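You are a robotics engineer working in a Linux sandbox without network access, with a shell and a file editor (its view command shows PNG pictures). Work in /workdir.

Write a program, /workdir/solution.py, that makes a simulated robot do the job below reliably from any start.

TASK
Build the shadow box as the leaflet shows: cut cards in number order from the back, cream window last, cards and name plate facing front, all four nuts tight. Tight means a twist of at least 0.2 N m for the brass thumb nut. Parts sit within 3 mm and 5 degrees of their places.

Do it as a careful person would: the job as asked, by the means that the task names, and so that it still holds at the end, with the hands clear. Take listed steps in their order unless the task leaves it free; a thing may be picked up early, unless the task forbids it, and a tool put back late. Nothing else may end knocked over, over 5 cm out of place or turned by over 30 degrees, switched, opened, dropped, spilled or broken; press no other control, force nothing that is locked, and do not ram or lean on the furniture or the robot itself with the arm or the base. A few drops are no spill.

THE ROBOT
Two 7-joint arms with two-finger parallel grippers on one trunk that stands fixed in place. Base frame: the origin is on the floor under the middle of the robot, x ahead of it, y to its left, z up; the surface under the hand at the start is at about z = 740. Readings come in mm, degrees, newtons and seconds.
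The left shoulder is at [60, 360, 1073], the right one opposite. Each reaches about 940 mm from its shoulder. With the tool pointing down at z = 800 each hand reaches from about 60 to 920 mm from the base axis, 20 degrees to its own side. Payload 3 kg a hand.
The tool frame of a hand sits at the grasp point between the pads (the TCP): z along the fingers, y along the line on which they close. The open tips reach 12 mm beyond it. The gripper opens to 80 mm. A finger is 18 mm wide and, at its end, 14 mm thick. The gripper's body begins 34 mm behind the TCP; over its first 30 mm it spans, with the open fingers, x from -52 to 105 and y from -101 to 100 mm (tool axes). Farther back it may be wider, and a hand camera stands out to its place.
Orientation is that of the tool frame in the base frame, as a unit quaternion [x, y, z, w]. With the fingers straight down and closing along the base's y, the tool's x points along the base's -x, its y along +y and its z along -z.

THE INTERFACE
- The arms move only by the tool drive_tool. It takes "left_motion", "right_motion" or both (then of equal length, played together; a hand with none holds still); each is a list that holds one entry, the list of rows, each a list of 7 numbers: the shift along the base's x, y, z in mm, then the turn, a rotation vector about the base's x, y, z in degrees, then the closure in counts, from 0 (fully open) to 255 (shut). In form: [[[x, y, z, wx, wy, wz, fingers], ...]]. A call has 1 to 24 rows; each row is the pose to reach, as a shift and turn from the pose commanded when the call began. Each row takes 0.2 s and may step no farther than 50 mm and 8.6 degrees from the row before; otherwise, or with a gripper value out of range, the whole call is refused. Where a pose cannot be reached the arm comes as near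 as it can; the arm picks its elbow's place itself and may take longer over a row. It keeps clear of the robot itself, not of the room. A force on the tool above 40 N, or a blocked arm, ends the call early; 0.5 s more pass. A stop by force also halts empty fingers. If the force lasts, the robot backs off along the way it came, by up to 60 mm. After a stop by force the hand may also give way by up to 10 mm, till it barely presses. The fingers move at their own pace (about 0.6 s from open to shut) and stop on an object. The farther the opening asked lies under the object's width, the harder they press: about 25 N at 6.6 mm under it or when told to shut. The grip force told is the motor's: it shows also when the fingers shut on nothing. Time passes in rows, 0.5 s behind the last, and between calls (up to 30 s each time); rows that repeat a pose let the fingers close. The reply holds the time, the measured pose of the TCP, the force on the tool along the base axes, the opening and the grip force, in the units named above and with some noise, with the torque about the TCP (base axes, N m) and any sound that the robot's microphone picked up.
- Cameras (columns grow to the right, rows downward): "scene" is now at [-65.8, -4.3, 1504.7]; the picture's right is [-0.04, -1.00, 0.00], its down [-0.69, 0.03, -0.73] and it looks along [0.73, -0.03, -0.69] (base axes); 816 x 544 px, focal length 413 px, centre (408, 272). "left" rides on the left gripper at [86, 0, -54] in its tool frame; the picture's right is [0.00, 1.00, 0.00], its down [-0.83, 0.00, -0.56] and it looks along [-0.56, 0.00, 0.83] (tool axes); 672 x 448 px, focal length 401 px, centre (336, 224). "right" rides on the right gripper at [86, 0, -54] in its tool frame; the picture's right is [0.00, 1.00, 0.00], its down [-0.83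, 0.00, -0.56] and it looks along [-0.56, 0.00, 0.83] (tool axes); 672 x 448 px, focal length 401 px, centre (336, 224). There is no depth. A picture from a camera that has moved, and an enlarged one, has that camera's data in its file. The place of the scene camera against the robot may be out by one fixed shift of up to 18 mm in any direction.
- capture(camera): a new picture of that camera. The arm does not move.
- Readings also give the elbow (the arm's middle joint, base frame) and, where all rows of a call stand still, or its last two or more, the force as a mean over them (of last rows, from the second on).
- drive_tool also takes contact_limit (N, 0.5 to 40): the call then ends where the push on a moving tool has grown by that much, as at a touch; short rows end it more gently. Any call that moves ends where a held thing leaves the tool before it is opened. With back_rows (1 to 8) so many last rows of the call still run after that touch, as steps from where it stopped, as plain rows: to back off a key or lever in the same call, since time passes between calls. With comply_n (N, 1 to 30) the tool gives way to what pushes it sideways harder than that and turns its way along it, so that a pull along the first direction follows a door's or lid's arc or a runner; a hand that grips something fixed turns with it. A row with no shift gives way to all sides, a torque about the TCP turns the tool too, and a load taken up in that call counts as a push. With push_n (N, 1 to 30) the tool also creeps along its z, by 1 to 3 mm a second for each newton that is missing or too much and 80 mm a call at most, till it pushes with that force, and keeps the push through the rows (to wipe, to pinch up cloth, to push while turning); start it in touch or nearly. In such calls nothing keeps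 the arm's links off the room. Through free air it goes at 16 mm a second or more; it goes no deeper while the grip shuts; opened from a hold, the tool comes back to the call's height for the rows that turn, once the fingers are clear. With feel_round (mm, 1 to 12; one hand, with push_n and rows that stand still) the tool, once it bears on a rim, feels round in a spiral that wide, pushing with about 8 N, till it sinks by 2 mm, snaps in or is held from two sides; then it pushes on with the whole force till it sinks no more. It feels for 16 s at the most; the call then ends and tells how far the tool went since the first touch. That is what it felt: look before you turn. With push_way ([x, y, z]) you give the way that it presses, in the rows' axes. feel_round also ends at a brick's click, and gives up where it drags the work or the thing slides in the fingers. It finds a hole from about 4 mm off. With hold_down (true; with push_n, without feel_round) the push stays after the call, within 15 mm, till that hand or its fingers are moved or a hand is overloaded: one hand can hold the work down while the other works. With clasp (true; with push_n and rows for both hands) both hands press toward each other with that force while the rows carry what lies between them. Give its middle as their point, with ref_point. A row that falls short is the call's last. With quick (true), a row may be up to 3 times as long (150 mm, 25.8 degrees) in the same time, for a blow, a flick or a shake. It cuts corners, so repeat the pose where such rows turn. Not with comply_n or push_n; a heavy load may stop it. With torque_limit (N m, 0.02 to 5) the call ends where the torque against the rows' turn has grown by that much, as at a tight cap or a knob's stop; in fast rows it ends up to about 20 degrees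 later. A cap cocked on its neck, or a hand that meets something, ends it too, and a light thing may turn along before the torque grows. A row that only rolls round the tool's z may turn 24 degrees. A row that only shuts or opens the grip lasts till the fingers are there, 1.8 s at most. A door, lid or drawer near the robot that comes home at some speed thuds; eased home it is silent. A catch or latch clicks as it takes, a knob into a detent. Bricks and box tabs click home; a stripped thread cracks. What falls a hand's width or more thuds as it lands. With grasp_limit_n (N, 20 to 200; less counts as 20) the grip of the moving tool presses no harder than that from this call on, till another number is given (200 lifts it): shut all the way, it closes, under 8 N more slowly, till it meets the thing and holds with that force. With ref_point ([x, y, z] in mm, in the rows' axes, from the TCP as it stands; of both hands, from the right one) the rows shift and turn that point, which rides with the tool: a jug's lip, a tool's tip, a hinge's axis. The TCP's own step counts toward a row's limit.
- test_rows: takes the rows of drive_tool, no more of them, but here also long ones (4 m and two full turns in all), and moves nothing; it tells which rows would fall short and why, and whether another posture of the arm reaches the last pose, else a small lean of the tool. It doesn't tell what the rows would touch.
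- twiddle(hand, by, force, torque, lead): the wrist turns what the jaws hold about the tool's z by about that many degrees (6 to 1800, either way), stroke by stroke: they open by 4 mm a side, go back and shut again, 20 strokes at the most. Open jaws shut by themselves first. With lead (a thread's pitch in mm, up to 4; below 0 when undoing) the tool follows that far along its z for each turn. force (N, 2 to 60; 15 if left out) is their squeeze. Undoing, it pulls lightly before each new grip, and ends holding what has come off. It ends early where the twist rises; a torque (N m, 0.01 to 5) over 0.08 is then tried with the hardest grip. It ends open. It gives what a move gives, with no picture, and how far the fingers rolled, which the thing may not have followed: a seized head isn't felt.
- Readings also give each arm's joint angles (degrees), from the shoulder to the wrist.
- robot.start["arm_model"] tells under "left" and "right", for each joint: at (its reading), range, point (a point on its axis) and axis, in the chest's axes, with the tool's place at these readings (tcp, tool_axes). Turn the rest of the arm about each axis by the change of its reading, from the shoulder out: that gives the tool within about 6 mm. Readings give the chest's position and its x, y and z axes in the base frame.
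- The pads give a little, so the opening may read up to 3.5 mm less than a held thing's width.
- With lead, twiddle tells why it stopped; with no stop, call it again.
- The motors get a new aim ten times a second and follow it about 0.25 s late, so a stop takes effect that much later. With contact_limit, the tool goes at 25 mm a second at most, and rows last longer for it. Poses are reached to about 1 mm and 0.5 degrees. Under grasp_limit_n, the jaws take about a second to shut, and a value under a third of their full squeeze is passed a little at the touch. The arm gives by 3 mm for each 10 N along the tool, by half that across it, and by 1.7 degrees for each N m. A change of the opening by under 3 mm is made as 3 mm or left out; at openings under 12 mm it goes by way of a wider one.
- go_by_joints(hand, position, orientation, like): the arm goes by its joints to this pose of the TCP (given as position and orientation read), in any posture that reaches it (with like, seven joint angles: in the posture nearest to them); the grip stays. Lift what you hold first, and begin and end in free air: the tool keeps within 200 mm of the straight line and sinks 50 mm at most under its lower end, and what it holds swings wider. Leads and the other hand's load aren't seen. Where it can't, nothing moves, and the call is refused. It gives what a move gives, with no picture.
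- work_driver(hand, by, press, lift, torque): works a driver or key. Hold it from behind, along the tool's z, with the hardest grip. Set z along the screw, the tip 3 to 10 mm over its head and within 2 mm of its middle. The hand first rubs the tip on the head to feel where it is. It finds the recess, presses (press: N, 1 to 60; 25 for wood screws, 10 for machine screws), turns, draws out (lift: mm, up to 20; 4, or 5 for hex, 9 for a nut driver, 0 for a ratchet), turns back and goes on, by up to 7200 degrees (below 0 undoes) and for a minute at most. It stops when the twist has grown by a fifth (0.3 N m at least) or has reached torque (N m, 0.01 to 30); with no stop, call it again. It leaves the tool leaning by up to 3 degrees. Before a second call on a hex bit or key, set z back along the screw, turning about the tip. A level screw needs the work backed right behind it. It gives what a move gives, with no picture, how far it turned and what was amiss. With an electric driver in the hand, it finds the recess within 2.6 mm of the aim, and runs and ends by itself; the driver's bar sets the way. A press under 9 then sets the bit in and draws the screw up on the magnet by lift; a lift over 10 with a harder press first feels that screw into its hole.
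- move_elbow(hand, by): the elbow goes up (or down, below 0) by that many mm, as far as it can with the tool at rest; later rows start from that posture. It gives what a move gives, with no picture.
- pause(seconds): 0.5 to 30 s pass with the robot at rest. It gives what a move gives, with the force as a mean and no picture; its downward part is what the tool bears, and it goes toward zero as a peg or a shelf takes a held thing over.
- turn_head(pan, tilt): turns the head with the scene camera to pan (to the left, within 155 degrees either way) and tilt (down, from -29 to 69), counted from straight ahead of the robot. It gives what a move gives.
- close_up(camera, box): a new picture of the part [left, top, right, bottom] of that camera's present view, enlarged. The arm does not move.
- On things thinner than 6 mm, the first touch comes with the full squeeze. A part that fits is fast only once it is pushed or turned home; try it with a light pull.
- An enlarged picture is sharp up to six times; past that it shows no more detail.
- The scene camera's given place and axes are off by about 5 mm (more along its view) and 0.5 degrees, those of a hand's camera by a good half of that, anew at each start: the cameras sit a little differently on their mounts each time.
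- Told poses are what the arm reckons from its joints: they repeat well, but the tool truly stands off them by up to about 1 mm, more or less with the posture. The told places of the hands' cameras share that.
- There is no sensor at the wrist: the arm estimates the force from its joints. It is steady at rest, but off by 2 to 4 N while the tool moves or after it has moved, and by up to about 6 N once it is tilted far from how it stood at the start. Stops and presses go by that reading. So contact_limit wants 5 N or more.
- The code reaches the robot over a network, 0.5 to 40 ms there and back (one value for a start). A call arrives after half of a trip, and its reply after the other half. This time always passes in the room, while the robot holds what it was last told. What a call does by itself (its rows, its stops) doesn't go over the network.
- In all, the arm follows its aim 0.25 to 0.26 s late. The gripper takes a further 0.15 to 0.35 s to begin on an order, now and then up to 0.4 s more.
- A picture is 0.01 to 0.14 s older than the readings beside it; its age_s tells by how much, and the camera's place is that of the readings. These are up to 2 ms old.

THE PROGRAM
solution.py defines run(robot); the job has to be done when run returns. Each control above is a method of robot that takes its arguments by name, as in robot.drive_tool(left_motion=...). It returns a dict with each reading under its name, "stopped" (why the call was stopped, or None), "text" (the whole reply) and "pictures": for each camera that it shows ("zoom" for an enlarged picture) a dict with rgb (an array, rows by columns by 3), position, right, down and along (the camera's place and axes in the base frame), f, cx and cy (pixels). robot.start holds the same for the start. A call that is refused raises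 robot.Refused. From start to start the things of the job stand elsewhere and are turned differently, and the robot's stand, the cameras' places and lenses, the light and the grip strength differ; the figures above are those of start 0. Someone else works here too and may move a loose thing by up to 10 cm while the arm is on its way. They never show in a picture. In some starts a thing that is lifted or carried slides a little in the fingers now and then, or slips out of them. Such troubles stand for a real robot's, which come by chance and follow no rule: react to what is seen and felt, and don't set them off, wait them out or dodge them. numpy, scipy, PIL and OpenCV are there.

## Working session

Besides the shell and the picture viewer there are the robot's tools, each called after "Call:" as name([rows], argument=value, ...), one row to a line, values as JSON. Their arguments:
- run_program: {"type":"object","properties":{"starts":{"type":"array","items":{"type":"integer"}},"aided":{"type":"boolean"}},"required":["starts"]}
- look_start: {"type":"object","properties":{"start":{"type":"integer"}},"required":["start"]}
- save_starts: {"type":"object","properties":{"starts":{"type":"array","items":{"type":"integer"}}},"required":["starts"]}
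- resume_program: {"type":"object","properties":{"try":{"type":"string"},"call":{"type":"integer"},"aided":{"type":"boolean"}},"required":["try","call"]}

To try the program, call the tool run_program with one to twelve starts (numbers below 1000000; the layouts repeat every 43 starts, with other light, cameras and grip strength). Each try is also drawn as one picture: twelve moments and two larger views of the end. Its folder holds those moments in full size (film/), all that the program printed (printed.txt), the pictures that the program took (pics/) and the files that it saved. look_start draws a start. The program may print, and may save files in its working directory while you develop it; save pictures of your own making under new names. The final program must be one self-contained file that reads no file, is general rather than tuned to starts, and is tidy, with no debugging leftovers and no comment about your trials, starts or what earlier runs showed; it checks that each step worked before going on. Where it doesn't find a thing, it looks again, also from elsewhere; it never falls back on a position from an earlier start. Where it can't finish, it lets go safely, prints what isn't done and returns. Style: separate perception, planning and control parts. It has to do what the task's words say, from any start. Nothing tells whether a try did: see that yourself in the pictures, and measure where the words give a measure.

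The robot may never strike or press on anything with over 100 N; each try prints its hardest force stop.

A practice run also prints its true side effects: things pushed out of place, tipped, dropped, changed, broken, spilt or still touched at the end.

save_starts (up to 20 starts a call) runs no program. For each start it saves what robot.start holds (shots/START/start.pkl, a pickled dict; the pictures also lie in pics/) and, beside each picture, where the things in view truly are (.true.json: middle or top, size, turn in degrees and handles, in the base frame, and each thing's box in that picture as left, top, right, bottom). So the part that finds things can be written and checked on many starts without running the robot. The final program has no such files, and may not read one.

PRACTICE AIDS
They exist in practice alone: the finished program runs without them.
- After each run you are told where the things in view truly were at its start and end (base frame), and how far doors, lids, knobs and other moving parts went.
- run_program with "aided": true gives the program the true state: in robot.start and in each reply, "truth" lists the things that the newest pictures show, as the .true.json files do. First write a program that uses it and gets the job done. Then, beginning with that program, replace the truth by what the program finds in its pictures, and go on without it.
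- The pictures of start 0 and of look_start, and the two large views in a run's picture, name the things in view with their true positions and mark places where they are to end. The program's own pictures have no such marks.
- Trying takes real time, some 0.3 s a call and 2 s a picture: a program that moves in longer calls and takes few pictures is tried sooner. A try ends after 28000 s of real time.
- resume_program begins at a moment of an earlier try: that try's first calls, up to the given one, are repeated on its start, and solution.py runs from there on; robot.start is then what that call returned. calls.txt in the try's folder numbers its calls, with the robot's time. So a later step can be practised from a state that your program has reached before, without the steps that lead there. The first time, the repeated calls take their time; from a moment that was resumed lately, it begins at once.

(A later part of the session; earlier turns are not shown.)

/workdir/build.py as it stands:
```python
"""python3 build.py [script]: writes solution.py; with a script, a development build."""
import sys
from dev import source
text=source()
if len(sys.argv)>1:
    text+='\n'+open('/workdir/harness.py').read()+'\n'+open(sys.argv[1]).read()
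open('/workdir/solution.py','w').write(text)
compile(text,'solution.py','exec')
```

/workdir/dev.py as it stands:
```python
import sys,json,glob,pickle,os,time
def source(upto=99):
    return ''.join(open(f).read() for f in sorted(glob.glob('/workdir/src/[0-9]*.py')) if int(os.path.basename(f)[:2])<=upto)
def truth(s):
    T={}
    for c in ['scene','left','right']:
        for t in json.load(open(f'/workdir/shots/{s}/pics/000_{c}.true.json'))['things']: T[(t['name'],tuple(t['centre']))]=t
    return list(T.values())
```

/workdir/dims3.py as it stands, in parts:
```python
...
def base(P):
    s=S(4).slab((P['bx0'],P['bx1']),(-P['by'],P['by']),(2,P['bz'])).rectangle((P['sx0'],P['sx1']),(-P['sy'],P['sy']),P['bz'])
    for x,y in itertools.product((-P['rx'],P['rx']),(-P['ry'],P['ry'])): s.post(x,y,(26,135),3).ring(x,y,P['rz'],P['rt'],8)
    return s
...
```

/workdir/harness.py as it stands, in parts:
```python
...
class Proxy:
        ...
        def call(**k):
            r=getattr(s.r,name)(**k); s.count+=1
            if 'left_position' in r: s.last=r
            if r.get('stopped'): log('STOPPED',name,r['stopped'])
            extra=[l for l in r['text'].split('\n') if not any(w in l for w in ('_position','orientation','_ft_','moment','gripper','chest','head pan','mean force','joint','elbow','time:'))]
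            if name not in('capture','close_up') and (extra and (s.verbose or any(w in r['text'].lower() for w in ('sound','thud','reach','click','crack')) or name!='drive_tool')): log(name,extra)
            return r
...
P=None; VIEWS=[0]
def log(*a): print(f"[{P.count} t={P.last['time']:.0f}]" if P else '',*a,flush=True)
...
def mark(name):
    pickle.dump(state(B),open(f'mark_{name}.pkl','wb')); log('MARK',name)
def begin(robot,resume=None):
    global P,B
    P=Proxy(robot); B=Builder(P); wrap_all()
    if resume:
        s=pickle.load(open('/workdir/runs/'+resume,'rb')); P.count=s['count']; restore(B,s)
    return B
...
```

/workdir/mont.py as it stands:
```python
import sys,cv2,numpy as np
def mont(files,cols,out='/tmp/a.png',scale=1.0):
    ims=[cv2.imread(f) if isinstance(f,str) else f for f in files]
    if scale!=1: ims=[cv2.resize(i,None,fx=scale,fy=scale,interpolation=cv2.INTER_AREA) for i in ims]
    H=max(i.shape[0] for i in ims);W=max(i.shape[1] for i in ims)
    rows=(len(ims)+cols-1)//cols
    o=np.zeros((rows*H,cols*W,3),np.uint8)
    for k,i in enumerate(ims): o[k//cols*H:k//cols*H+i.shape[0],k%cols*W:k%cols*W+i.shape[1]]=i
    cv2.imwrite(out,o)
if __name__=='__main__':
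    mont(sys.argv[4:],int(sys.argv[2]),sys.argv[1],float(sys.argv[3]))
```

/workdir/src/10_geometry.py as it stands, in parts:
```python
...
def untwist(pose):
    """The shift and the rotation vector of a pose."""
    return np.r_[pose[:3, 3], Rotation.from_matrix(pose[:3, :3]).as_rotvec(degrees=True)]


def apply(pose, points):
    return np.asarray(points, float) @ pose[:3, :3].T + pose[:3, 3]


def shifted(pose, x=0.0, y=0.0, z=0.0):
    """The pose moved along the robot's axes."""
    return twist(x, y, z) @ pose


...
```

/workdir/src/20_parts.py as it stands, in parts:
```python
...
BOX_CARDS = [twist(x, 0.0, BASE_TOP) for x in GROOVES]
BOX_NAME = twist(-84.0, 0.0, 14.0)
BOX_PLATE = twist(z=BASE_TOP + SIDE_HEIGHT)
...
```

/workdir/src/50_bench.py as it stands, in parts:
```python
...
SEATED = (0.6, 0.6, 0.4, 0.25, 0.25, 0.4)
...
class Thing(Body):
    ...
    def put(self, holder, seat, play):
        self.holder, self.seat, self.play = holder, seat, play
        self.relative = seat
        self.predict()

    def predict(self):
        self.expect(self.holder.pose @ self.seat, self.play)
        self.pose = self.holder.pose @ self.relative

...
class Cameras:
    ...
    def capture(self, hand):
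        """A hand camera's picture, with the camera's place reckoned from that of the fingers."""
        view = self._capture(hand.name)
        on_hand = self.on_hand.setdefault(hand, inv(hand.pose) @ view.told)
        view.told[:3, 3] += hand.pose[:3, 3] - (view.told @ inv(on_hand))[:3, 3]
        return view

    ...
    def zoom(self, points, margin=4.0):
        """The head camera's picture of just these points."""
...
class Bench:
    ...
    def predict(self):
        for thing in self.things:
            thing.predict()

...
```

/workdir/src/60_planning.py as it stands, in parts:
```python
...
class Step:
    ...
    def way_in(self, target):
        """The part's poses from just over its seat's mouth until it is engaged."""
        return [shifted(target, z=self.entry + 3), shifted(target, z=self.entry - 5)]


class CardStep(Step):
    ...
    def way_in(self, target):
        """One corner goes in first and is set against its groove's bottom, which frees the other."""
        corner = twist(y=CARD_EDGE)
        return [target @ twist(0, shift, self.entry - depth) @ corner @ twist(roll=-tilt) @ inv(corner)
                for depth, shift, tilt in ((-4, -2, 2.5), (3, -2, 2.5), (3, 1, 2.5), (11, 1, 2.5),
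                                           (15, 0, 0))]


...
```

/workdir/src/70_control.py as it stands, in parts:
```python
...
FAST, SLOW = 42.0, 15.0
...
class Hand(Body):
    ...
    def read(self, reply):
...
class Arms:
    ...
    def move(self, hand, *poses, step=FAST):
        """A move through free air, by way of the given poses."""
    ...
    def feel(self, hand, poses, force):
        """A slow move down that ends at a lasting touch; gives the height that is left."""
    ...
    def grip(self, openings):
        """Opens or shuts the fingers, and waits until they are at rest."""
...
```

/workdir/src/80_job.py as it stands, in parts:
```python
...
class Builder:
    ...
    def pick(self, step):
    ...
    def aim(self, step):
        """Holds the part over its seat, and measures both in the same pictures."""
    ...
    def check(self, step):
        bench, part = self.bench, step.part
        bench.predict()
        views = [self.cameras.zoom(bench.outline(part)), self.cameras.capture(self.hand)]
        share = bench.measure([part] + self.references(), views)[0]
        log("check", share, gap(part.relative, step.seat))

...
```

```bash
cd /workdir; ls runs; ls runs/015_start26; tail -40 runs/015_start26/printed.txt; tail -25 runs/015_start26/calls.txt; ls runs/015_start26/o | tail -8
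```

```text
002_start1
004_start0
005_start6
006_start0
007_start0
008_start18
009_start18
009_start6
010_start26
011_start26
012_start26
013_start26
014_start26
015_start26
calls.txt
film
film.png
mark_s10.pkl
mark_s11.pkl
mark_s12.pkl
mark_s13.pkl
mark_s9.pkl
o
pics
printed.txt
solution.py
v
       name plate 0.98 [ 0.12  0.02  0.06  0.06 -0.   -0.42]
       base 0.9 [-0.3   0.02  0.    0.    0.    0.01]
       left side 0.99 [ 0.07 -0.05 -0.04 -0.05 -0.09  0.04]
       right side 0.96 [ 0.24 -0.01  0.   -0.    0.01 -0.05]
[355 t=486] miss [[0.64, 0.26, 0.35], [0.82, 0.26, 0.53]] [ 0.7  3.  -0.1]
[356 t=488] entry -0.3428502196853742 [-0.6 -0.1 -1.5]
[357 t=488] seat 0.7571497803146485 [-0.4 -0.2  2.8]
[362 t=492] measure ['0361_scene', '0362_right'] sway [ 0.12  0.08 -0.06] [ 0.08 -0.28  0.07]
       name plate 0.78 [ 0.19 -0.21 -0.61 -0.14  0.1  -0.07]
       base 0.81 [0.05 0.08 0.   0.   0.   0.03]
       left side 0.98 [-0.32  0.14  0.04  0.04  0.08 -0.04]
       right side 1.0 [ 0.24 -0.06  0.08 -0.01 -0.03 -0.06]
[362 t=492] check 0.7788461538461539 (np.float64(0.6739091201512316), np.float64(0.2025751394369857))
[362 t=492] MARK s13
[365 t=497] measure ['0364_scene', '0365_right'] sway [-0.08  0.04 -0.3 ] [-0.23  0.63 -0.38]
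       top plate 0.97 [-0.17  0.25  0.34  0.09 -0.   -0.04]
       tray 0.93 [ 0.29  0.12  0.    0.    0.   -0.03]
[375 t=508] track base () ['0374_scene', '0375_right'] 0.94 [ 513.58 -189.93   -0.12] moved [ 0.37 -0.14 -0.02] 0.3s
[375 t=508] measure ['0374_scene', '0375_right'] sway [ 0.05  0.27 -0.1 ] [0.05 0.06 0.3 ]
       top plate 0.98 [-0.4  -0.08 -0.44 -0.07  0.73 -0.19]
       base 0.96 [-0.07 -0.07  0.    0.    0.    0.01]
       left side 0.99 [-0.03 -0.04 -0.1  -0.01  0.03  0.01]
       right side 0.99 [-0.05  0.03 -0.11 -0.03 -0.09  0.12]
[376 t=510] miss [[0.32, -0.71, 0.14], [0.2, -0.71, 0.29], [0.32, -0.62, -0.19], [0.2, -0.62, -0.05]] [ 0.9  0.  -2. ]
[377 t=511] entry -0.5463841967024337 [ 1.3  0.4 -2.1]
[378 t=512] seat 2.9536158032975663 [-1.7  1.3  6.4]
Traceback (most recent call last):
  File "solution.py", line 1431, in run
    b.install(b.steps[i]); mark(f's{i}')
    ~~~~~~~~~^^^^^^^^^^^^
  File "solution.py", line 1334, in install
    self.insert(step)
    ~~~~~~~~~~~^^^^^^
  File "solution.py", line 1321, in insert
    raise Setback(f"the {part.name} does not go home")
<run_path>.Setback: the top plate does not go home
354 485.1 s capture
355 486.4 s drive_tool
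356 487.6 s drive_tool
357 488.4 s drive_tool
358 489.6 s drive_tool
359 490.3 s drive_tool
360 491.8 s drive_tool
361 491.9 s close_up
362 491.9 s capture
363 496.8 s drive_tool
364 496.8 s close_up
365 496.8 s capture
366 498.1 s drive_tool
367 499.6 s drive_tool
368 500.6 s drive_tool
369 501.9 s drive_tool
370 502.6 s drive_tool
371 504.3 s drive_tool
372 505.7 s drive_tool
373 508.4 s drive_tool
374 508.4 s close_up
375 508.5 s capture
376 509.9 s drive_tool
377 511.1 s drive_tool
378 512.2 s drive_tool
0353_scene_m.jpg
0354_right_m.jpg
0361_scene_m.jpg
0362_right_m.jpg
0364_scene_m.jpg
0365_right_m.jpg
0374_scene_m.jpg
0375_right_m.jpg
```

```bash
cd /workdir; sed -i 's/BOX_NAME = twist(-84.0, 0.0, 14.0)/BOX_NAME = twist(-84.0, 0.0, 14.7)/' src/20_parts.py
cat > d5.py <<'EOF'
def run(robot):
    b=begin(robot,'015_start26/mark_s13.pkl'); a=b.arms; h=a.right
    P.count=378
    h.read(robot.start); h.aim=h.pose; h.closure=255
    a.left.read(robot.start)
    def tr():
        r=P.capture(camera='scene')
        for t in r.get('truth',[]):
            if any(w in t['name'] for w in ('top','side','window')): print('   truth',{k:v for k,v in t.items() if k not in('box',)})
    tr()
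    r=a.call('pause',seconds=0.5); log(untwist(h.pose),h.force,r['right_moment'])
    for box in ([330,230,480,330],):
        pass
    v=b.cameras.zoom(apply(b.bench.base.pose,[(x,y,z) for x in(-80,80) for y in(-100,100) for z in (100,160)]))
    a.grip({h:40}); tr()
    a.move(h,shifted(h.aim,z=45),step=SLOW); tr()
    v=b.cameras.zoom(apply(b.bench.base.pose,[(x,y,z) for x in(-80,80) for y in(-100,100) for z in (100,160)]))
    b.cameras.capture(h)
EOF
python3 build.py d5.py
```

```text
(no output)
```

Call:
resume_program(try="015_start26", call=378, aided=true)

```text
start 26: the program ran to its end; ended at 517 s after 10 calls; force stops 0; side effects: none; picture: runs/016_start26/film.png
truly, at the start (base frame, mm): shadow box base middle [664.0, -204.0, 814.0], turned -171.0 degrees; grooved side middle [665.0, -28.0, 808.0], turned 90.0 degrees; grooved side middle [665.0, -569.0, 814.0], turned -90.0 degrees; blue cut card middle [737.0, 87.0, 807.0], turned -90.0 degrees; yellow cut card middle [572.0, 87.0, 807.0], turned -90.0 degrees; purple cut card middle [667.0, 87.0, 807.0], turned -90.0 degrees; teal cut card middle [785.0, 87.0, 807.0], turned -90.0 degrees; beige cut card middle [620.0, 87.0, 807.0], turned -90.0 degrees; brown cut card middle [714.0, 87.0, 807.0], turned -90.0 degrees; red cut card middle [549.0, 87.0, 807.0], turned -90.0 degrees; white cut card middle [643.0, 87.0, 807.0], turned -90.0 degrees; pink cut card middle [761.0, 87.0, 807.0], turned -90.0 degrees; green cut card middle [596.0, 87.0, 808.0], turned -90.0 degrees; cream window card middle [690.0, 87.0, 808.0], turned -90.0 degrees; clear top plate middle [713.0, -438.0, 784.0], turned -90.0 degrees; brass name plate middle [560.0, -438.0, 769.0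], turned -90.0 degrees
truly, at the end (base frame, mm): shadow box base middle [506.0, -190.0, 814.0], turned -90.0 degrees; grooved side middle [514.0, -105.0, 818.0], turned 90.0 degrees; grooved side middle [514.0, -274.0, 818.0], turned -90.0 degrees; blue cut card middle [569.0, -191.0, 817.0], turned -90.0 degrees; yellow cut card middle [558.0, -191.0, 817.0], turned -90.0 degrees; purple cut card middle [547.0, -190.0, 817.0], turned -90.0 degrees; teal cut card middle [536.0, -190.0, 817.0], turned -90.0 degrees; beige cut card middle [525.0, -190.0, 817.0], turned -90.0 degrees; brown cut card middle [514.0, -191.0, 817.0], turned -90.0 degrees; red cut card middle [503.0, -189.0, 817.0], turned -90.0 degrees; white cut card middle [492.0, -190.0, 817.0], turned -90.0 degrees; pink cut card middle [480.0, -190.0, 817.0], turned -90.0 degrees; green cut card middle [470.0, -189.0, 817.0], turned -90.0 degrees; cream window card middle [459.0, -190.0, 817.0], turned -90.0 degrees; clear top plate middle [514.0, -191.0, 891.0], turned -90.0 degrees; brass name plate middle [430.0, -190.0, 766.0], turned -90.0 degrees
   truth {'name': 'grooved side', 'centre': [514.0, -105.0, 818.0], 'size': [24.0, 150.0, 112.0], 'yaw': 90.0, 'tilt': 0, 'foot_top_z': [762.0, 874.0]}
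   truth {'name': 'grooved side', 'centre': [514.0, -274.0, 818.0], 'size': [24.0, 150.0, 112.0], 'yaw': -90.0, 'tilt': 0, 'foot_top_z': [762.0, 874.0]}
   truth {'name': 'cream window card', 'centre': [459.0, -190.0, 817.0], 'size': [154.0, 2.0, 111.0], 'yaw': -90.0, 'tilt': 0, 'foot_top_z': [762.0, 873.0]}
   truth {'name': 'clear top plate', 'centre': [514.0, -191.0, 891.0], 'size': [192.0, 150.0, 28.0], 'yaw': -90.0, 'tilt': 0, 'foot_top_z': [877.0, 905.0]}
[380 t=513] [ 513.5  -190.7   901.7     0.    179.43    0.  ] [-1.6  1.   6.4] [-0.22, -0.05, 0.0]
   truth {'name': 'grooved side', 'centre': [514.0, -105.0, 818.0], 'size': [24.0, 150.0, 112.0], 'yaw': 90.0, 'tilt': 0, 'foot_top_z': [762.0, 874.0]}
   truth {'name': 'grooved side', 'centre': [514.0, -274.0, 818.0], 'size': [24.0, 150.0, 112.0], 'yaw': -90.0, 'tilt': 0, 'foot_top_z': [762.0, 874.0]}
   truth {'name': 'cream window card', 'centre': [459.0, -190.0, 817.0], 'size': [154.0, 2.0, 111.0], 'yaw': -90.0, 'tilt': 0, 'foot_top_z': [762.0, 873.0]}
   truth {'name': 'clear top plate', 'centre': [514.0, -191.0, 891.0], 'size': [192.0, 150.0, 28.0], 'yaw': -90.0, 'tilt': 0, 'foot_top_z': [877.0, 905.0]}
   truth {'name': 'grooved side', 'centre': [514.0, -105.0, 818.0], 'size': [24.0, 150.0, 112.0], 'yaw': 90.0, 'tilt': 0, 'foot_top_z': [762.0, 874.0]}
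   truth {'name': 'grooved side', 'centre': [514.0, -274.0, 818.0], 'size': [24.0, 150.0, 112.0], 'yaw': -90.0, 'tilt': 0, 'foot_top_z': [762.0, 874.0]}
   truth {'name': 'cream window card', 'centre': [459.0, -190.0, 817.0], 'size': [154.0, 2.0, 111.0], 'yaw': -90.0, 'tilt': 0, 'foot_top_z': [762.0, 873.0]}
   truth {'name': 'clear top plate', 'centre': [514.0, -191.0, 891.0], 'size': [192.0, 150.0, 28.0], 'yaw': -90.0, 'tilt': 0, 'foot_top_z': [877.0, 905.0]}
```

View /workdir/runs/016_start26/film.png

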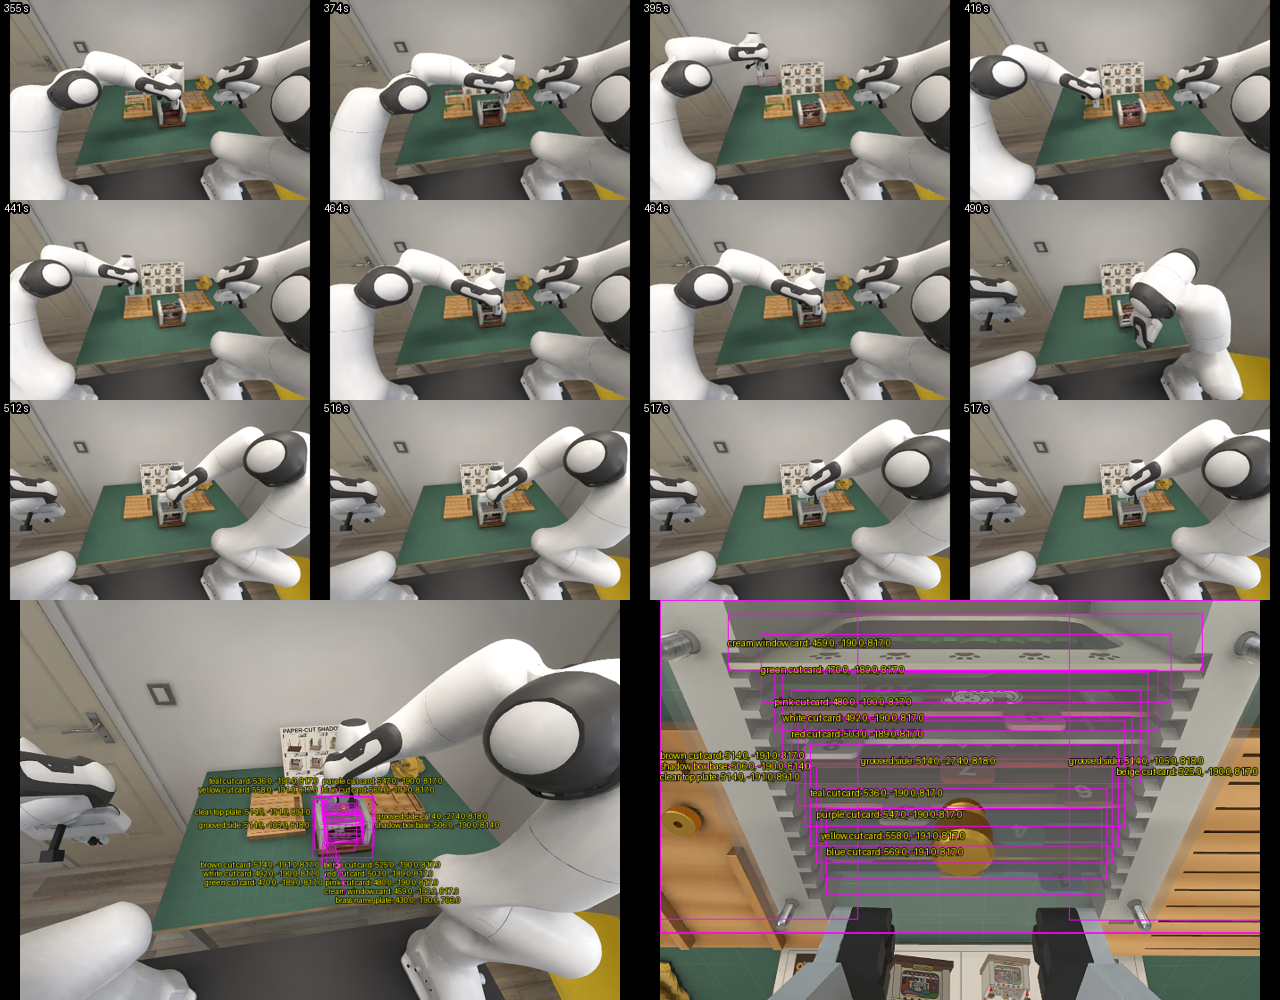

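```bash
cd /workdir; ls runs/016_start26/pics runs/016_start26/film | tail -50
```

```text
runs/016_start26/film:
00_355s.png
01_374s.png
02_395s.png
03_416s.png
04_441s.png
05_464s.png
06_464s.png
07_490s.png
08_512s.png
09_516s.png
10_517s.png
11_517s.png

runs/016_start26/pics:
427_scene.json
427_scene.png
429_zoom.json
429_zoom.png
432_scene.json
432_scene.png
434_scene.json
434_scene.png
435_zoom.json
435_zoom.png
436_right.json
436_right.png
```

```bash
cd /workdir; python3 - <<'EOF'
import cv2
a=cv2.imread('runs/016_start26/pics/435_zoom.png'); b=cv2.imread('runs/016_start26/pics/436_right.png')
print(a.shape,b.shape)
a=cv2.resize(a,None,fx=1.7,fy=1.7,interpolation=cv2.INTER_CUBIC); cv2.imwrite('/tmp/a.png',a)
b=cv2.resize(b,None,fx=2,fy=2,interpolation=cv2.INTER_CUBIC); cv2.imwrite('/tmp/b.png',b)
EOF
```

```text
(544, 816, 3) (448, 672, 3)
```

View /tmp/a.png

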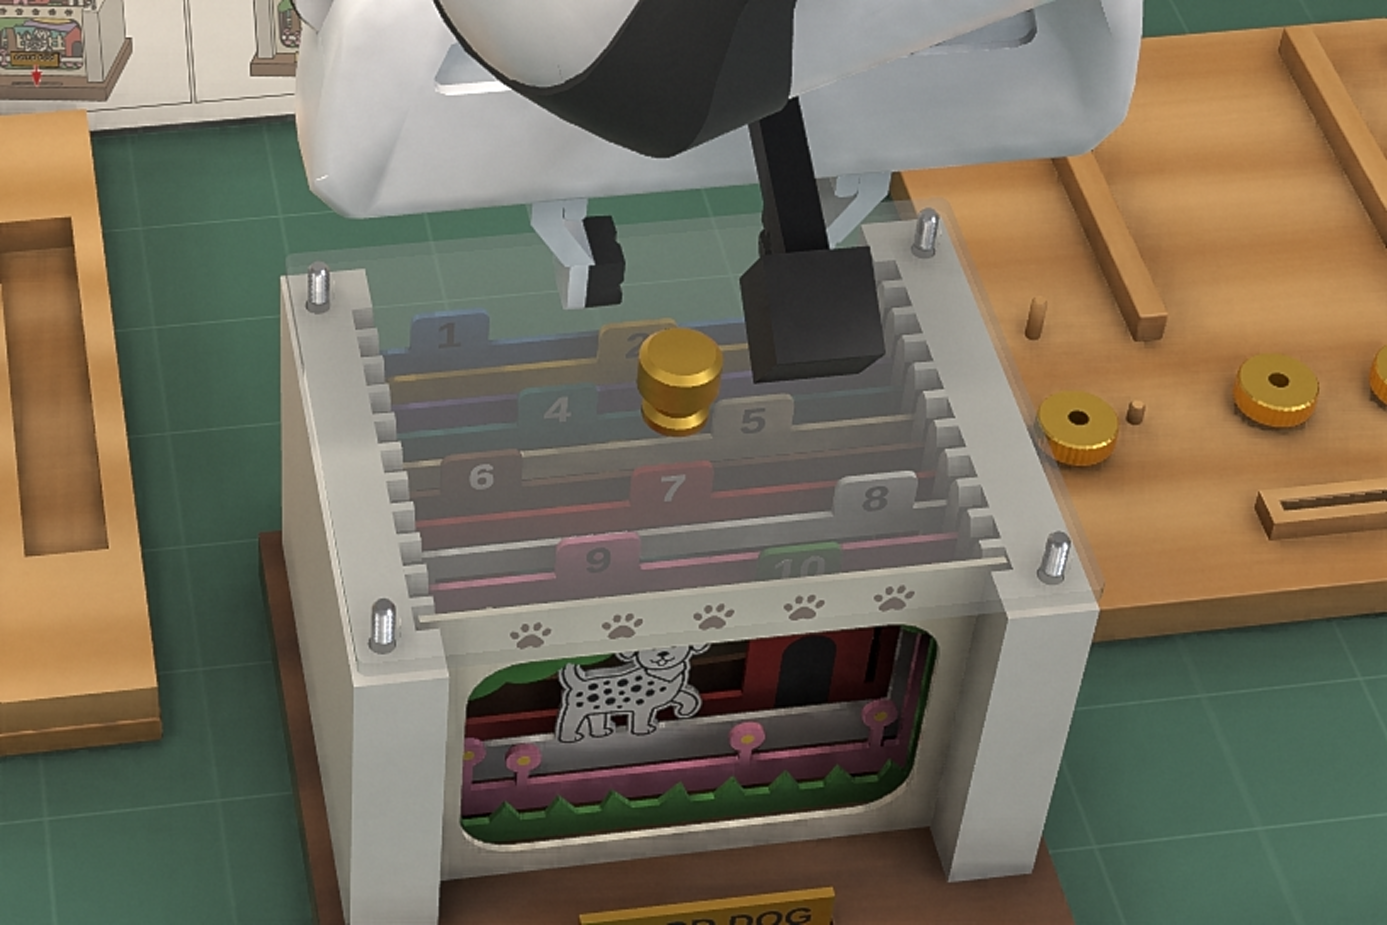

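View /tmp/b.png

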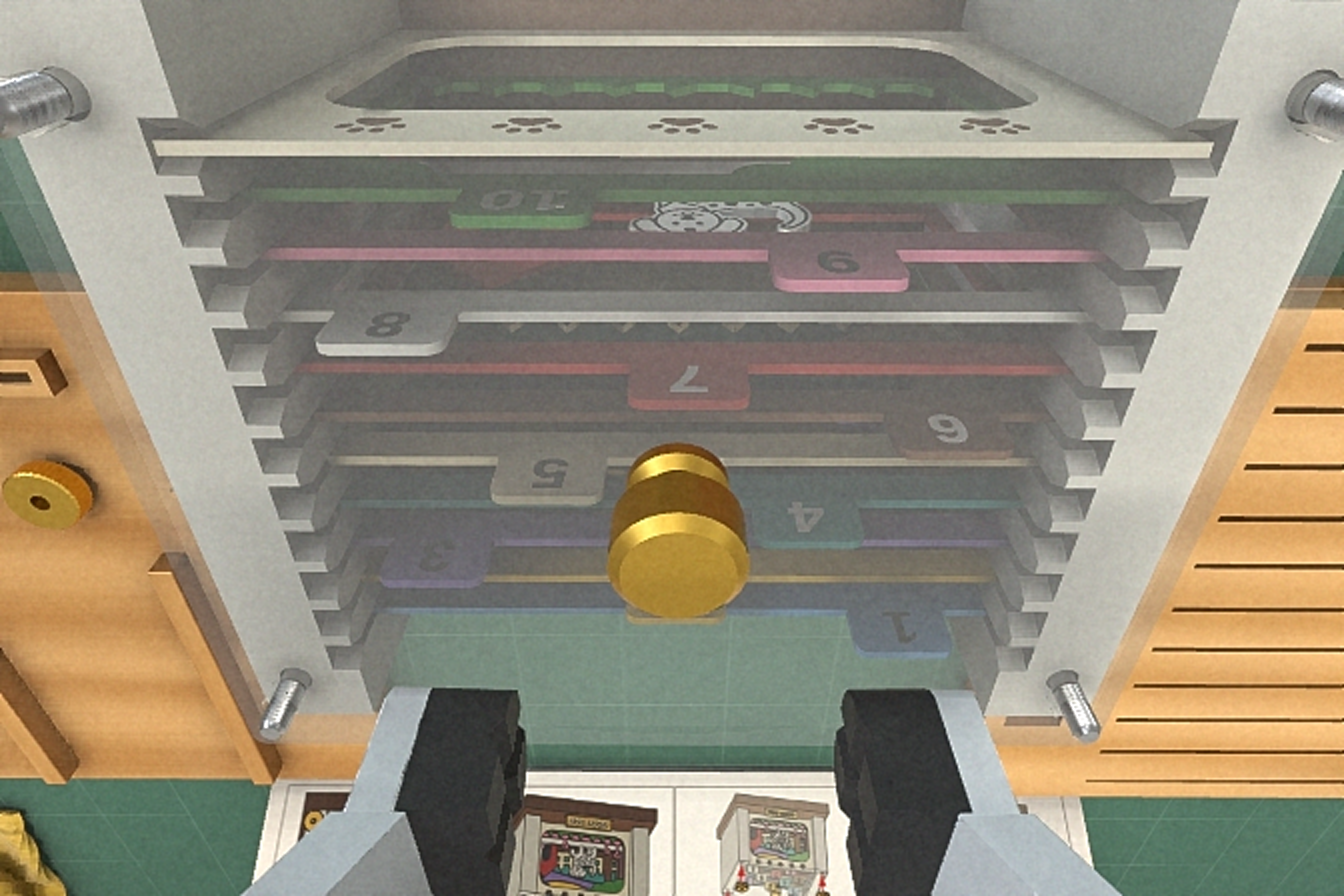

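```bash
cd /workdir; cat > d5.py <<'EOF'
def run(robot):
    b=begin(robot,'015_start26/mark_s13.pkl'); a=b.arms; h=a.right
    P.count=378; P.verbose=True
    h.read(robot.start); h.aim=h.pose; h.closure=255
    a.left.read(robot.start)
    def tr():
        r=P.capture(camera='scene')
        for t in r.get('truth',[]):
            if any(w in t['name'] for w in ('top',)): print('   truth',{k:v for k,v in t.items() if k not in('box',)})
    r=a.call('pause',seconds=0.5); log(untwist(h.pose),h.force,r['right_moment'])
    for dx,dy in ((0,1),(1,0),(0,-1),(-1,0),(-1,0),(0,1),(0,1),(1,0),(1,0)):
        r=a.call('drive_tool',right_motion=[[[dx,dy,0,0,0,0,255]]*2]); log(dx,dy,untwist(h.pose),h.force,r['right_moment'])
    tr()
EOF
python3 build.py d5.py
```

```text
(no output)
```

Call:
resume_program(try="015_start26", call=378, aided=true)

```text
start 26: the program ran to its end; ended at 522 s after 11 calls; force stops 0; side effects: shadow top is still touched; picture: runs/017_start26/film.png
truly, at the start (base frame, mm): shadow box base middle [664.0, -204.0, 814.0], turned -171.0 degrees; grooved side middle [665.0, -28.0, 808.0], turned 90.0 degrees; grooved side middle [665.0, -569.0, 814.0], turned -90.0 degrees; blue cut card middle [737.0, 87.0, 807.0], turned -90.0 degrees; yellow cut card middle [572.0, 87.0, 807.0], turned -90.0 degrees; purple cut card middle [667.0, 87.0, 807.0], turned -90.0 degrees; teal cut card middle [785.0, 87.0, 807.0], turned -90.0 degrees; beige cut card middle [620.0, 87.0, 807.0], turned -90.0 degrees; brown cut card middle [714.0, 87.0, 807.0], turned -90.0 degrees; red cut card middle [549.0, 87.0, 807.0], turned -90.0 degrees; white cut card middle [643.0, 87.0, 807.0], turned -90.0 degrees; pink cut card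 middle [761.0, 87.0, 807.0], turned -90.0 degrees; green cut card middle [596.0, 87.0, 808.0], turned -90.0 degrees; cream window card middle [690.0, 87.0, 808.0], turned -90.0 degrees; clear top plate middle [713.0, -438.0, 784.0], turned -90.0 degrees; brass name plate middle [560.0, -438.0, 769.0], turned -90.0 degrees
truly, at the end (base frame, mm): shadow box base middle [506.0, -190.0, 814.0], turned -90.0 degrees; grooved side middle [514.0, -105.0, 818.0], turned 90.0 degrees; grooved side middle [514.0, -274.0, 818.0], turned -90.0 degrees; blue cut card middle [569.0, -191.0, 817.0], turned -90.0 degrees; yellow cut card middle [558.0, -191.0, 817.0], turned -90.0 degrees; purple cut card middle [547.0, -190.0, 817.0], turned -90.0 degrees; teal cut card middle [536.0, -190.0, 817.0], turned -90.0 degrees; beige cut card middle [525.0, -190.0, 817.0], turned -90.0 degrees; brown cut card middle [514.0, -191.0, 817.0], turned -90.0 degrees; red cut card middle [503.0, -189.0, 817.0], turned -90.0 degrees; white cut card middle [492.0, -190.0, 817.0], turned -90.0 degrees; pink cut card middle [480.0, -190.0, 817.0], turned -90.0 degrees; green cut card middle [470.0, -189.0, 817.0], turned -90.0 degrees; cream window card middle [459.0, -190.0, 817.0], turned -90.0 degrees; clear top plate middle [514.0, -189.0, 888.0], turned -90.0 degrees; brass name plate middle [430.0, -190.0, 766.0], turned -90.0 degrees
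[379 t=513] [ 513.5  -190.7   901.7     0.    179.43    0.  ] [-1.7  1.1  6.4] [-0.23, -0.04, 0.0]
[380 t=514] 0 1 [ 513.8  -189.6   900.4    -0.18  179.43    0.54] [1.2 0.7 1. ] [0.17, 0.39, -0.1]
[381 t=515] 1 0 [ 513.8  -189.6   900.4    -0.18  179.43    0.54] [-0.1 -0.3  3.4] [0.15, 0.32, -0.07]
[382 t=516] 0 -1 [ 513.8  -189.6   900.4    -0.18  179.43    0.54] [-2.1  2.   3.9] [0.2, 0.38, -0.05]
[383 t=517] -1 0 [ 513.8  -189.7   900.4    -0.18  179.43    0.54] [1.  2.  3.1] [0.09, 0.36, -0.08]
[384 t=518] -1 0 [ 512.6  -190.6   899.2    -0.18  179.43   -0.36] [ 2.2 -0.1 -1.6] [-0.14, 0.19, 0.02]
[385 t=519] 0 1 [ 512.6  -190.6   899.2    -0.18  179.43   -0.18] [ 1.9  0.1 -1.2] [-0.19, 0.22, 0.02]
[386 t=520] 0 1 [ 512.7  -189.    899.1    -0.18  179.43    0.  ] [ 1.5 -0.7 -2.5] [-0.17, 0.21, -0.06]
[387 t=521] 1 0 [ 512.7  -189.    899.1    -0.18  179.43    0.  ] [ 1.3 -1.2 -2.7] [-0.15, 0.2, -0.09]
[388 t=522] 1 0 [ 513.7  -189.4   898.6    -0.18  179.43   -0.18] [ 0.   0.7 -1.6] [-0.18, 0.34, 0.12]
   truth {'name': 'clear top plate', 'centre': [514.0, -189.0, 888.0], 'size': [192.0, 150.0, 28.0], 'yaw': -90.0, 'tilt': 0, 'foot_top_z': [874.0, 902.0]}
```

```bash
cd /workdir; cat > d5.py <<'EOF'
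def run(robot):
    b=begin(robot,'015_start26/mark_s13.pkl'); a=b.arms; h=a.right
    P.count=378; P.verbose=True
    h.read(robot.start); h.aim=h.pose; h.closure=255
    a.left.read(robot.start)
    def tr():
        r=P.capture(camera='scene')
        for t in r.get('truth',[]):
            if any(w in t['name'] for w in ('top','base')): print('   truth',{k:v for k,v in t.items() if k not in('box',)})
    r=a.call('drive_tool',right_motion=[[[0,0,0,0,0,0,255]]*2],push_n=10,feel_round=2); log(untwist(h.pose),h.force,r['right_moment'])
    print(r['text'])
    tr()
    r=a.call('drive_tool',right_motion=[[[0,0,0,0,0,0,255]]*2]); log(untwist(h.pose),h.force,r['right_moment'])
    h.aim=h.pose
    a.grip({h:40}); log(untwist(h.pose),h.force)
    b.bench.top_plate.put(b.bench.base,BOX_PLATE,SEATED)
    a.move(h,shifted(h.aim,z=45),step=SLOW); tr()
    b.hand=h; b.check(b.steps[14]); mark('s14')
EOF
python3 build.py d5.py
```

```text
(no output)
```

Call:
resume_program(try="015_start26", call=378, aided=true)

```text
start 26: the program ran to its end; ended at 523 s after 9 calls; force stops 0; side effects: none; picture: runs/018_start26/film.png
truly, at the start (base frame, mm): shadow box base middle [664.0, -204.0, 814.0], turned -171.0 degrees; grooved side middle [665.0, -28.0, 808.0], turned 90.0 degrees; grooved side middle [665.0, -569.0, 814.0], turned -90.0 degrees; blue cut card middle [737.0, 87.0, 807.0], turned -90.0 degrees; yellow cut card middle [572.0, 87.0, 807.0], turned -90.0 degrees; purple cut card middle [667.0, 87.0, 807.0], turned -90.0 degrees; teal cut card middle [785.0, 87.0, 807.0], turned -90.0 degrees; beige cut card middle [620.0, 87.0, 807.0], turned -90.0 degrees; brown cut card middle [714.0, 87.0, 807.0], turned -90.0 degrees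; red cut card middle [549.0, 87.0, 807.0], turned -90.0 degrees; white cut card middle [643.0, 87.0, 807.0], turned -90.0 degrees; pink cut card middle [761.0, 87.0, 807.0], turned -90.0 degrees; green cut card middle [596.0, 87.0, 808.0], turned -90.0 degrees; cream window card middle [690.0, 87.0, 808.0], turned -90.0 degrees; clear top plate middle [713.0, -438.0, 784.0], turned -90.0 degrees; brass name plate middle [560.0, -438.0, 769.0], turned -90.0 degrees
truly, at the end (base frame, mm): shadow box base middle [505.0, -193.0, 814.0], turned -90.0 degrees; grooved side middle [513.0, -109.0, 818.0], turned 90.0 degrees; grooved side middle [513.0, -277.0, 818.0], turned -90.0 degrees; blue cut card middle [568.0, -194.0, 817.0], turned -90.0 degrees; yellow cut card middle [558.0, -194.0, 817.0], turned -90.0 degrees; purple cut card middle [547.0, -194.0, 817.0], turned -90.0 degrees; teal cut card middle [536.0, -193.0, 817.0], turned -90.0 degrees; beige cut card middle [524.0, -193.0, 817.0], turned -90.0 degrees; brown cut card middle [514.0, -194.0, 817.0], turned -90.0 degrees; red cut card middle [503.0, -192.0, 817.0], turned -90.0 degrees; white cut card middle [492.0, -193.0, 817.0], turned -90.0 degrees; pink cut card middle [480.0, -193.0, 817.0], turned -90.0 degrees; green cut card middle [470.0, -193.0, 817.0], turned -90.0 degrees; cream window card middle [459.0, -193.0, 817.0], turned -90.0 degrees; clear top plate middle [513.0, -192.0, 888.0], turned -90.0 degrees; brass name plate middle [429.0, -193.0, 766.0], turned -90.0 degrees
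ght hand): it sank and bears again, or is held from two sides; the commanded pose is now the measured one']
[379 t=519] [ 512.4  -192.5   898.5     3.04  178.94   -0.54] [ 0.6 -1.6 -2.8] [-0.27, 0.18, -0.22]
time: 518.9
left_position: [379.4, 499.9, 1000.4]
left_orientation: [0.001, 1.0, 0.0, -0.001]
left_ft_force: [0.4, -0.6, 1.8]
left_mean force: [0.04, -0.85, 1.98]
left_moment: [-0.02, 0.06, -0.09]
left_gripper_width: 12.1
left_gripper_force: 0.0
left_joint angles: [-30.9, -30.5, 7.7, 159.6, 4.9, 50.8, -27.5]
left_elbow: [-11.0, 303.9, 1386.9]
right_position: [512.4, -192.5, 898.5]
right_orientation: [0.017, 1.0, -0.003, 0.009]
right_ft_force: [0.6, -1.6, -2.8]
right_mean force: [1.32, 1.08, 5.0]
right_moment: [-0.27, 0.18, -0.22]
right_gripper_width: 21.6
right_gripper_force: 33.5
right_joint angles: [-38.5, 10.4, 57.6, 140.8, -17.2, 33.9, 34.9]
right_elbow: [182.0, -368.1, 1376.0]
right joints allow a turn about the tool's z of: [90.0, -270.0]
the right tool went since the first touch: [-1.2, -1.7, -3.3]
chest position: [0.1, -0.0, 1073.0]
chest axes: [[1.0, -0.0001, 0.0], [0.0001, 1.0, 0.0001], [0.0, -0.0001, 1.0]]
head pan, tilt: [-7.9, 42.9]
stopped in row 2 (right hand): it sank and bears again, or is held from two sides; the commanded pose is now the measured one
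   truth {'name': 'shadow box base', 'centre': [505.0, -193.0, 814.0], 'size': [206.0, 176.0, 149.0], 'yaw': -90.0, 'tilt': 0, 'foot_top_z': [740.0, 889.0]}
   truth {'name': 'clear top plate', 'centre': [513.0, -192.0, 888.0], 'size': [192.0, 150.0, 28.0], 'yaw': -90.0, 'tilt': 0, 'foot_top_z': [874.0, 902.0]}
[381 t=520] [ 512.4  -192.5   898.5     3.04  178.94   -0.54] [ 0.7 -1.6 -3. ] [-0.23, 0.2, -0.21]
[383 t=522] [ 512.5  -191.3   898.3     3.04  178.94   -0.72] [ 0.3 -0.2 -1.8]
   truth {'name': 'shadow box base', 'centre': [505.0, -193.0, 814.0], 'size': [206.0, 176.0, 149.0], 'yaw': -90.0, 'tilt': 0, 'foot_top_z': [740.0, 889.0]}
   truth {'name': 'clear top plate', 'centre': [513.0, -192.0, 888.0], 'size': [192.0, 150.0, 28.0], 'yaw': -90.0, 'tilt': 0, 'foot_top_z': [874.0, 902.0]}
[387 t=523] measure ['0386_scene', '0387_right'] sway [-0.23  0.01 -0.51] [-0.44  0.12 -0.04]
       top plate 0.76 [ 0.25 -0.41 -0.31  0.13 -0.12 -0.14]
       base 0.46 [-0.  0.  0.  0.  0. -0.]
       left side 0.35 [-0.  0.  0.  0. -0. -0.]
       right side 0.4 [ 0. -0.  0.  0. -0.  0.]
[387 t=523] check 0.76 (np.float64(0.5714297014361102), np.float64(0.2209737432170351))
[387 t=523] MARK s14
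```

```bash
cd /workdir; cat > d6.py <<'EOF'
def run(robot):
    b=begin(robot,'018_start26/mark_s14.pkl'); a=b.arms; h=a.right
    def tr():
        r=P.capture(camera='scene')
        for t in r.get('truth',[]):
            if any(w in t['name'] for w in ('nut','base')): print('   truth',{k:v for k,v in t.items() if k not in('box',)})
    step=b.steps[16]; part=step.part
    b.pick(step); log('opening',h.opening); b.aim(step); mark('aimed')
    P.verbose=True
    target=b.target(step)
    path=step.way_in(target)
    a.move(h,path[0]@inv(part.relative),step=SLOW); part.predict(); log('over',untwist(part.pose),untwist(path[0]),untwist(part.relative))
    left=a.feel(h,[path[1]@inv(part.relative)],5); part.predict(); log('left',left,untwist(part.pose),h.force)
    mark('touch')
    b.cameras.capture(h); tr()
    r=a.call('twiddle',hand='right',by=720,lead=1.0,torque=0.25); print(r['text']); part.predict(); log(untwist(part.pose))
    b.cameras.capture(h); tr()
    b.cameras.zoom(apply(target,[(-20,-20,-10),(20,20,30)]))
EOF
python3 build.py d6.py
```

```text
(no output)
```

Call:
resume_program(try="018_start26", call=387, aided=true)

```text
start 26: the program ran to its end; ended at 596 s after 24 calls; force stops 0; side effects: none; picture: runs/019_start26/film.png
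truly, at the start (base frame, mm): shadow box base middle [664.0, -204.0, 814.0], turned -171.0 degrees; grooved side middle [665.0, -28.0, 808.0], turned 90.0 degrees; grooved side middle [665.0, -569.0, 814.0], turned -90.0 degrees; blue cut card middle [737.0, 87.0, 807.0], turned -90.0 degrees; yellow cut card middle [572.0, 87.0, 807.0], turned -90.0 degrees; purple cut card middle [667.0, 87.0, 807.0], turned -90.0 degrees; teal cut card middle [785.0, 87.0, 807.0], turned -90.0 degrees; beige cut card middle [620.0, 87.0, 807.0], turned -90.0 degrees; brown cut card middle [714.0, 87.0, 807.0], turned -90.0 degrees; red cut card middle [549.0, 87.0, 807.0], turned -90.0 degrees; white cut card middle [643.0, 87.0, 807.0], turned -90.0 degrees; pink cut card middle [761.0, 87.0, 807.0], turned -90.0 degrees; green cut card middle [596.0, 87.0, 808.0], turned -90.0 degrees; cream window card middle [690.0, 87.0, 808.0], turned -90.0 degrees; clear top plate middle [713.0, -438.0, 784.0], turned -90.0 degrees; brass name plate middle [560.0, -438.0, 769.0], turned -90.0 degrees
truly, at the end (base frame, mm): shadow box base middle [505.0, -193.0, 814.0], turned -90.0 degrees; grooved side middle [513.0, -109.0, 818.0], turned 90.0 degrees; grooved side middle [513.0, -277.0, 818.0], turned -90.0 degrees; blue cut card middle [568.0, -194.0, 817.0], turned -90.0 degrees; yellow cut card middle [558.0, -194.0, 817.0], turned -90.0 degrees; purple cut card middle [547.0, -194.0, 817.0], turned -90.0 degrees; teal cut card middle [536.0, -193.0, 817.0], turned -90.0 degrees; beige cut card middle [524.0, -193.0, 817.0], turned -90.0 degrees; brown cut card middle [514.0, -194.0, 817.0], turned -90.0 degrees; red cut card middle [503.0, -192.0, 817.0], turned -90.0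 degrees; white cut card middle [492.0, -193.0, 817.0], turned -90.0 degrees; pink cut card middle [480.0, -193.0, 817.0], turned -90.0 degrees; green cut card middle [470.0, -193.0, 817.0], turned -90.0 degrees; cream window card middle [459.0, -193.0, 817.0], turned -90.0 degrees; clear top plate middle [513.0, -192.0, 888.0], turned -90.0 degrees; brass name plate middle [429.0, -193.0, 766.0], turned -90.0 degrees
nd): the force on the tool changed by as much as was asked; the commanded pose now lies on the row's line, as far along as the tool got
[403 t=542] drive_tool ["stopped in row 2 (right hand): the force on the tool changed by as much as was asked; the commanded pose now lies on the row's line, as far along as the tool got"]
[404 t=544] STOPPED drive_tool stopped in row 2 (right hand): the force on the tool changed by as much as was asked; the commanded pose now lies on the row's line, as far along as the tool got
[404 t=544] drive_tool ["stopped in row 2 (right hand): the force on the tool changed by as much as was asked; the commanded pose now lies on the row's line, as far along as the tool got"]
[405 t=545] STOPPED drive_tool stopped in row 2 (right hand): the force on the tool changed by as much as was asked; the commanded pose now lies on the row's line, as far along as the tool got
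[405 t=545] drive_tool ["stopped in row 2 (right hand): the force on the tool changed by as much as was asked; the commanded pose now lies on the row's line, as far along as the tool got"]
[405 t=545] left 3.7502278305402115 [ 574.84 -277.    887.75   -0.01    0.25   -0.33] [-0.3  1.1 -0.7]
[405 t=545] MARK touch
   truth {'name': 'shadow box base', 'centre': [505.0, -193.0, 814.0], 'size': [206.0, 176.0, 149.0], 'yaw': -90.0, 'tilt': 0, 'foot_top_z': [740.0, 889.0]}
[408 t=596] twiddle ['fingers rolled: 720.0', 'strokes: 6']
time: 596.4
left_position: [379.7, 500.0, 1000.3]
left_orientation: [0.001, 1.0, 0.0, -0.001]
left_ft_force: [1.3, 0.5, 2.7]
left_mean force: [1.35, 0.5, 2.69]
left_moment: [0.09, 0.16, 0.03]
left_gripper_width: 12.1
left_gripper_force: 0.1
left_joint angles: [-30.9, -30.4, 7.6, 159.6, 4.9, 50.8, -27.5]
left_elbow: [-11.1, 305.1, 1387.0]
right_position: [574.8, -280.5, 904.3]
right_orientation: [-0.703, 0.711, -0.005, 0.005]
right_ft_force: [1.4, 0.5, -0.7]
right_mean force: [1.24, 0.63, -0.71]
right_moment: [-0.14, 0.2, -0.17]
right_gripper_width: 39.8
right_gripper_force: 0.1
right_joint angles: [-15.2, 10.8, 23.7, 133.6, -7.6, 36.0, -75.2]
right_elbow: [198.0, -362.9, 1369.0]
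chest position: [0.1, 0.1, 1073.0]
chest axes: [[1.0, 0.0, 0.0], [0.0, 1.0, 0.0], [0.0, 0.0, 1.0]]
head pan, tilt: [-7.9, 42.9]
fingers rolled: 720.0
strokes: 6
[408 t=596] [ 574.99 -280.67  889.05    0.47   -0.72   -0.64]
   truth {'name': 'shadow box base', 'centre': [505.0, -193.0, 814.0], 'size': [206.0, 176.0, 149.0], 'yaw': -90.0, 'tilt': 0, 'foot_top_z': [740.0, 889.0]}
```

```bash
cd /workdir; grep -v '^left_\|^right_' runs/019_start26/printed.txt | cut -c1-220 | head -40; ls runs/019_start26/pics runs/019_start26/o; python3 mont.py /tmp/a.png 2 1 runs/019_start26/o/*_m.jpg
```

```text
[390 t=528] measure ['0389_scene', '0390_right'] sway [-0.07 -0.07 -0.12] [-0.02  0.07 -0.21]
       nut 2 0.92 [ 0.12 -0.12  0.21  0.02 -0.    0.  ]
       tray 0.84 [ 0.26 -0.19  0.    0.    0.   -0.07]
[397 t=537] opening 25.0
[400 t=539] track base () ['0399_scene', '0400_right'] 0.63 [ 514.05 -190.27   -0.19] moved [ 0.85 -0.48 -0.09] 0.3s
[400 t=539] measure ['0399_scene', '0400_right'] sway [-0.82 -0.14  0.1 ] [ 0.01 -0.65  0.4 ]
       nut 2 0.88 [-0.02 -0.17 -1.75  0.47  0.09  0.  ]
       base 0.5 [-0.44  0.77  0.    0.    0.    0.07]
       left side 0.98 [-0.38  0.03  0.75  0.13  0.04  0.02]
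       right side 0.85 [0.04 1.38 0.79 0.74 0.01 0.2 ]
[400 t=539] MARK aimed
[401 t=540] over [ 575.58 -276.5   891.85   -0.01    0.09   -0.32] [ 575.42 -276.63  892.      0.      0.     -0.12] [   0.17    0.02   15.25 -127.09  127.09   -0.63]
[402 t=541] STOPPED drive_tool stopped in row 2 (right hand): the force on the tool changed by as much as was asked; the commanded pose now lies on the row's line, as far along as the tool got
[402 t=541] drive_tool ["stopped in row 2 (right hand): the force on the tool changed by as much as was asked; the commanded pose now lies on the row's line, as far along as the tool got"]
[403 t=542] STOPPED drive_tool stopped in row 2 (right hand): the force on the tool changed by as much as was asked; the commanded pose now lies on the row's line, as far along as the tool got
[403 t=542] drive_tool ["stopped in row 2 (right hand): the force on the tool changed by as much as was asked; the commanded pose now lies on the row's line, as far along as the tool got"]
[404 t=544] STOPPED drive_tool stopped in row 2 (right hand): the force on the tool changed by as much as was asked; the commanded pose now lies on the row's line, as far along as the tool got
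[404 t=544] drive_tool ["stopped in row 2 (right hand): the force on the tool changed by as much as was asked; the commanded pose now lies on the row's line, as far along as the tool got"]
[405 t=545] STOPPED drive_tool stopped in row 2 (right hand): the force on the tool changed by as much as was asked; the commanded pose now lies on the row's line, as far along as the tool got
[405 t=545] drive_tool ["stopped in row 2 (right hand): the force on the tool changed by as much as was asked; the commanded pose now lies on the row's line, as far along as the tool got"]
[405 t=545] left 3.7502278305402115 [ 574.84 -277.    887.75   -0.01    0.25   -0.33] [-0.3  1.1 -0.7]
[405 t=545] MARK touch
   truth {'name': 'shadow box base', 'centre': [505.0, -193.0, 814.0], 'size': [206.0, 176.0, 149.0], 'yaw': -90.0, 'tilt': 0, 'foot_top_z': [740.0, 889.0]}
[408 t=596] twiddle ['fingers rolled: 720.0', 'strokes: 6']
time: 596.4
chest position: [0.1, 0.1, 1073.0]
chest axes: [[1.0, 0.0, 0.0], [0.0, 1.0, 0.0], [0.0, 0.0, 1.0]]
head pan, tilt: [-7.9, 42.9]
fingers rolled: 720.0
strokes: 6
[408 t=596] [ 574.99 -280.67  889.05    0.47   -0.72   -0.64]
   truth {'name': 'shadow box base', 'centre': [505.0, -193.0, 814.0], 'size': [206.0, 176.0, 149.0], 'yaw': -90.0, 'tilt': 0, 'foot_top_z': [740.0, 889.0]}
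runs/019_start26/o:
0389_scene_m.jpg
0390_right_m.jpg
0399_scene_m.jpg
0399_scene_t.jpg
0400_right_m.jpg
0400_right_t.jpg

runs/019_start26/pics:
437_right.json
437_right.png
439_zoom.json
439_zoom.png
440_right.json
440_right.png
450_zoom.json
450_zoom.png
451_right.json
451_right.png
457_right.json
457_right.png
458_scene.json
458_scene.png
461_right.json
461_right.png
462_scene.json
462_scene.png
463_zoom.json
463_zoom.png
```

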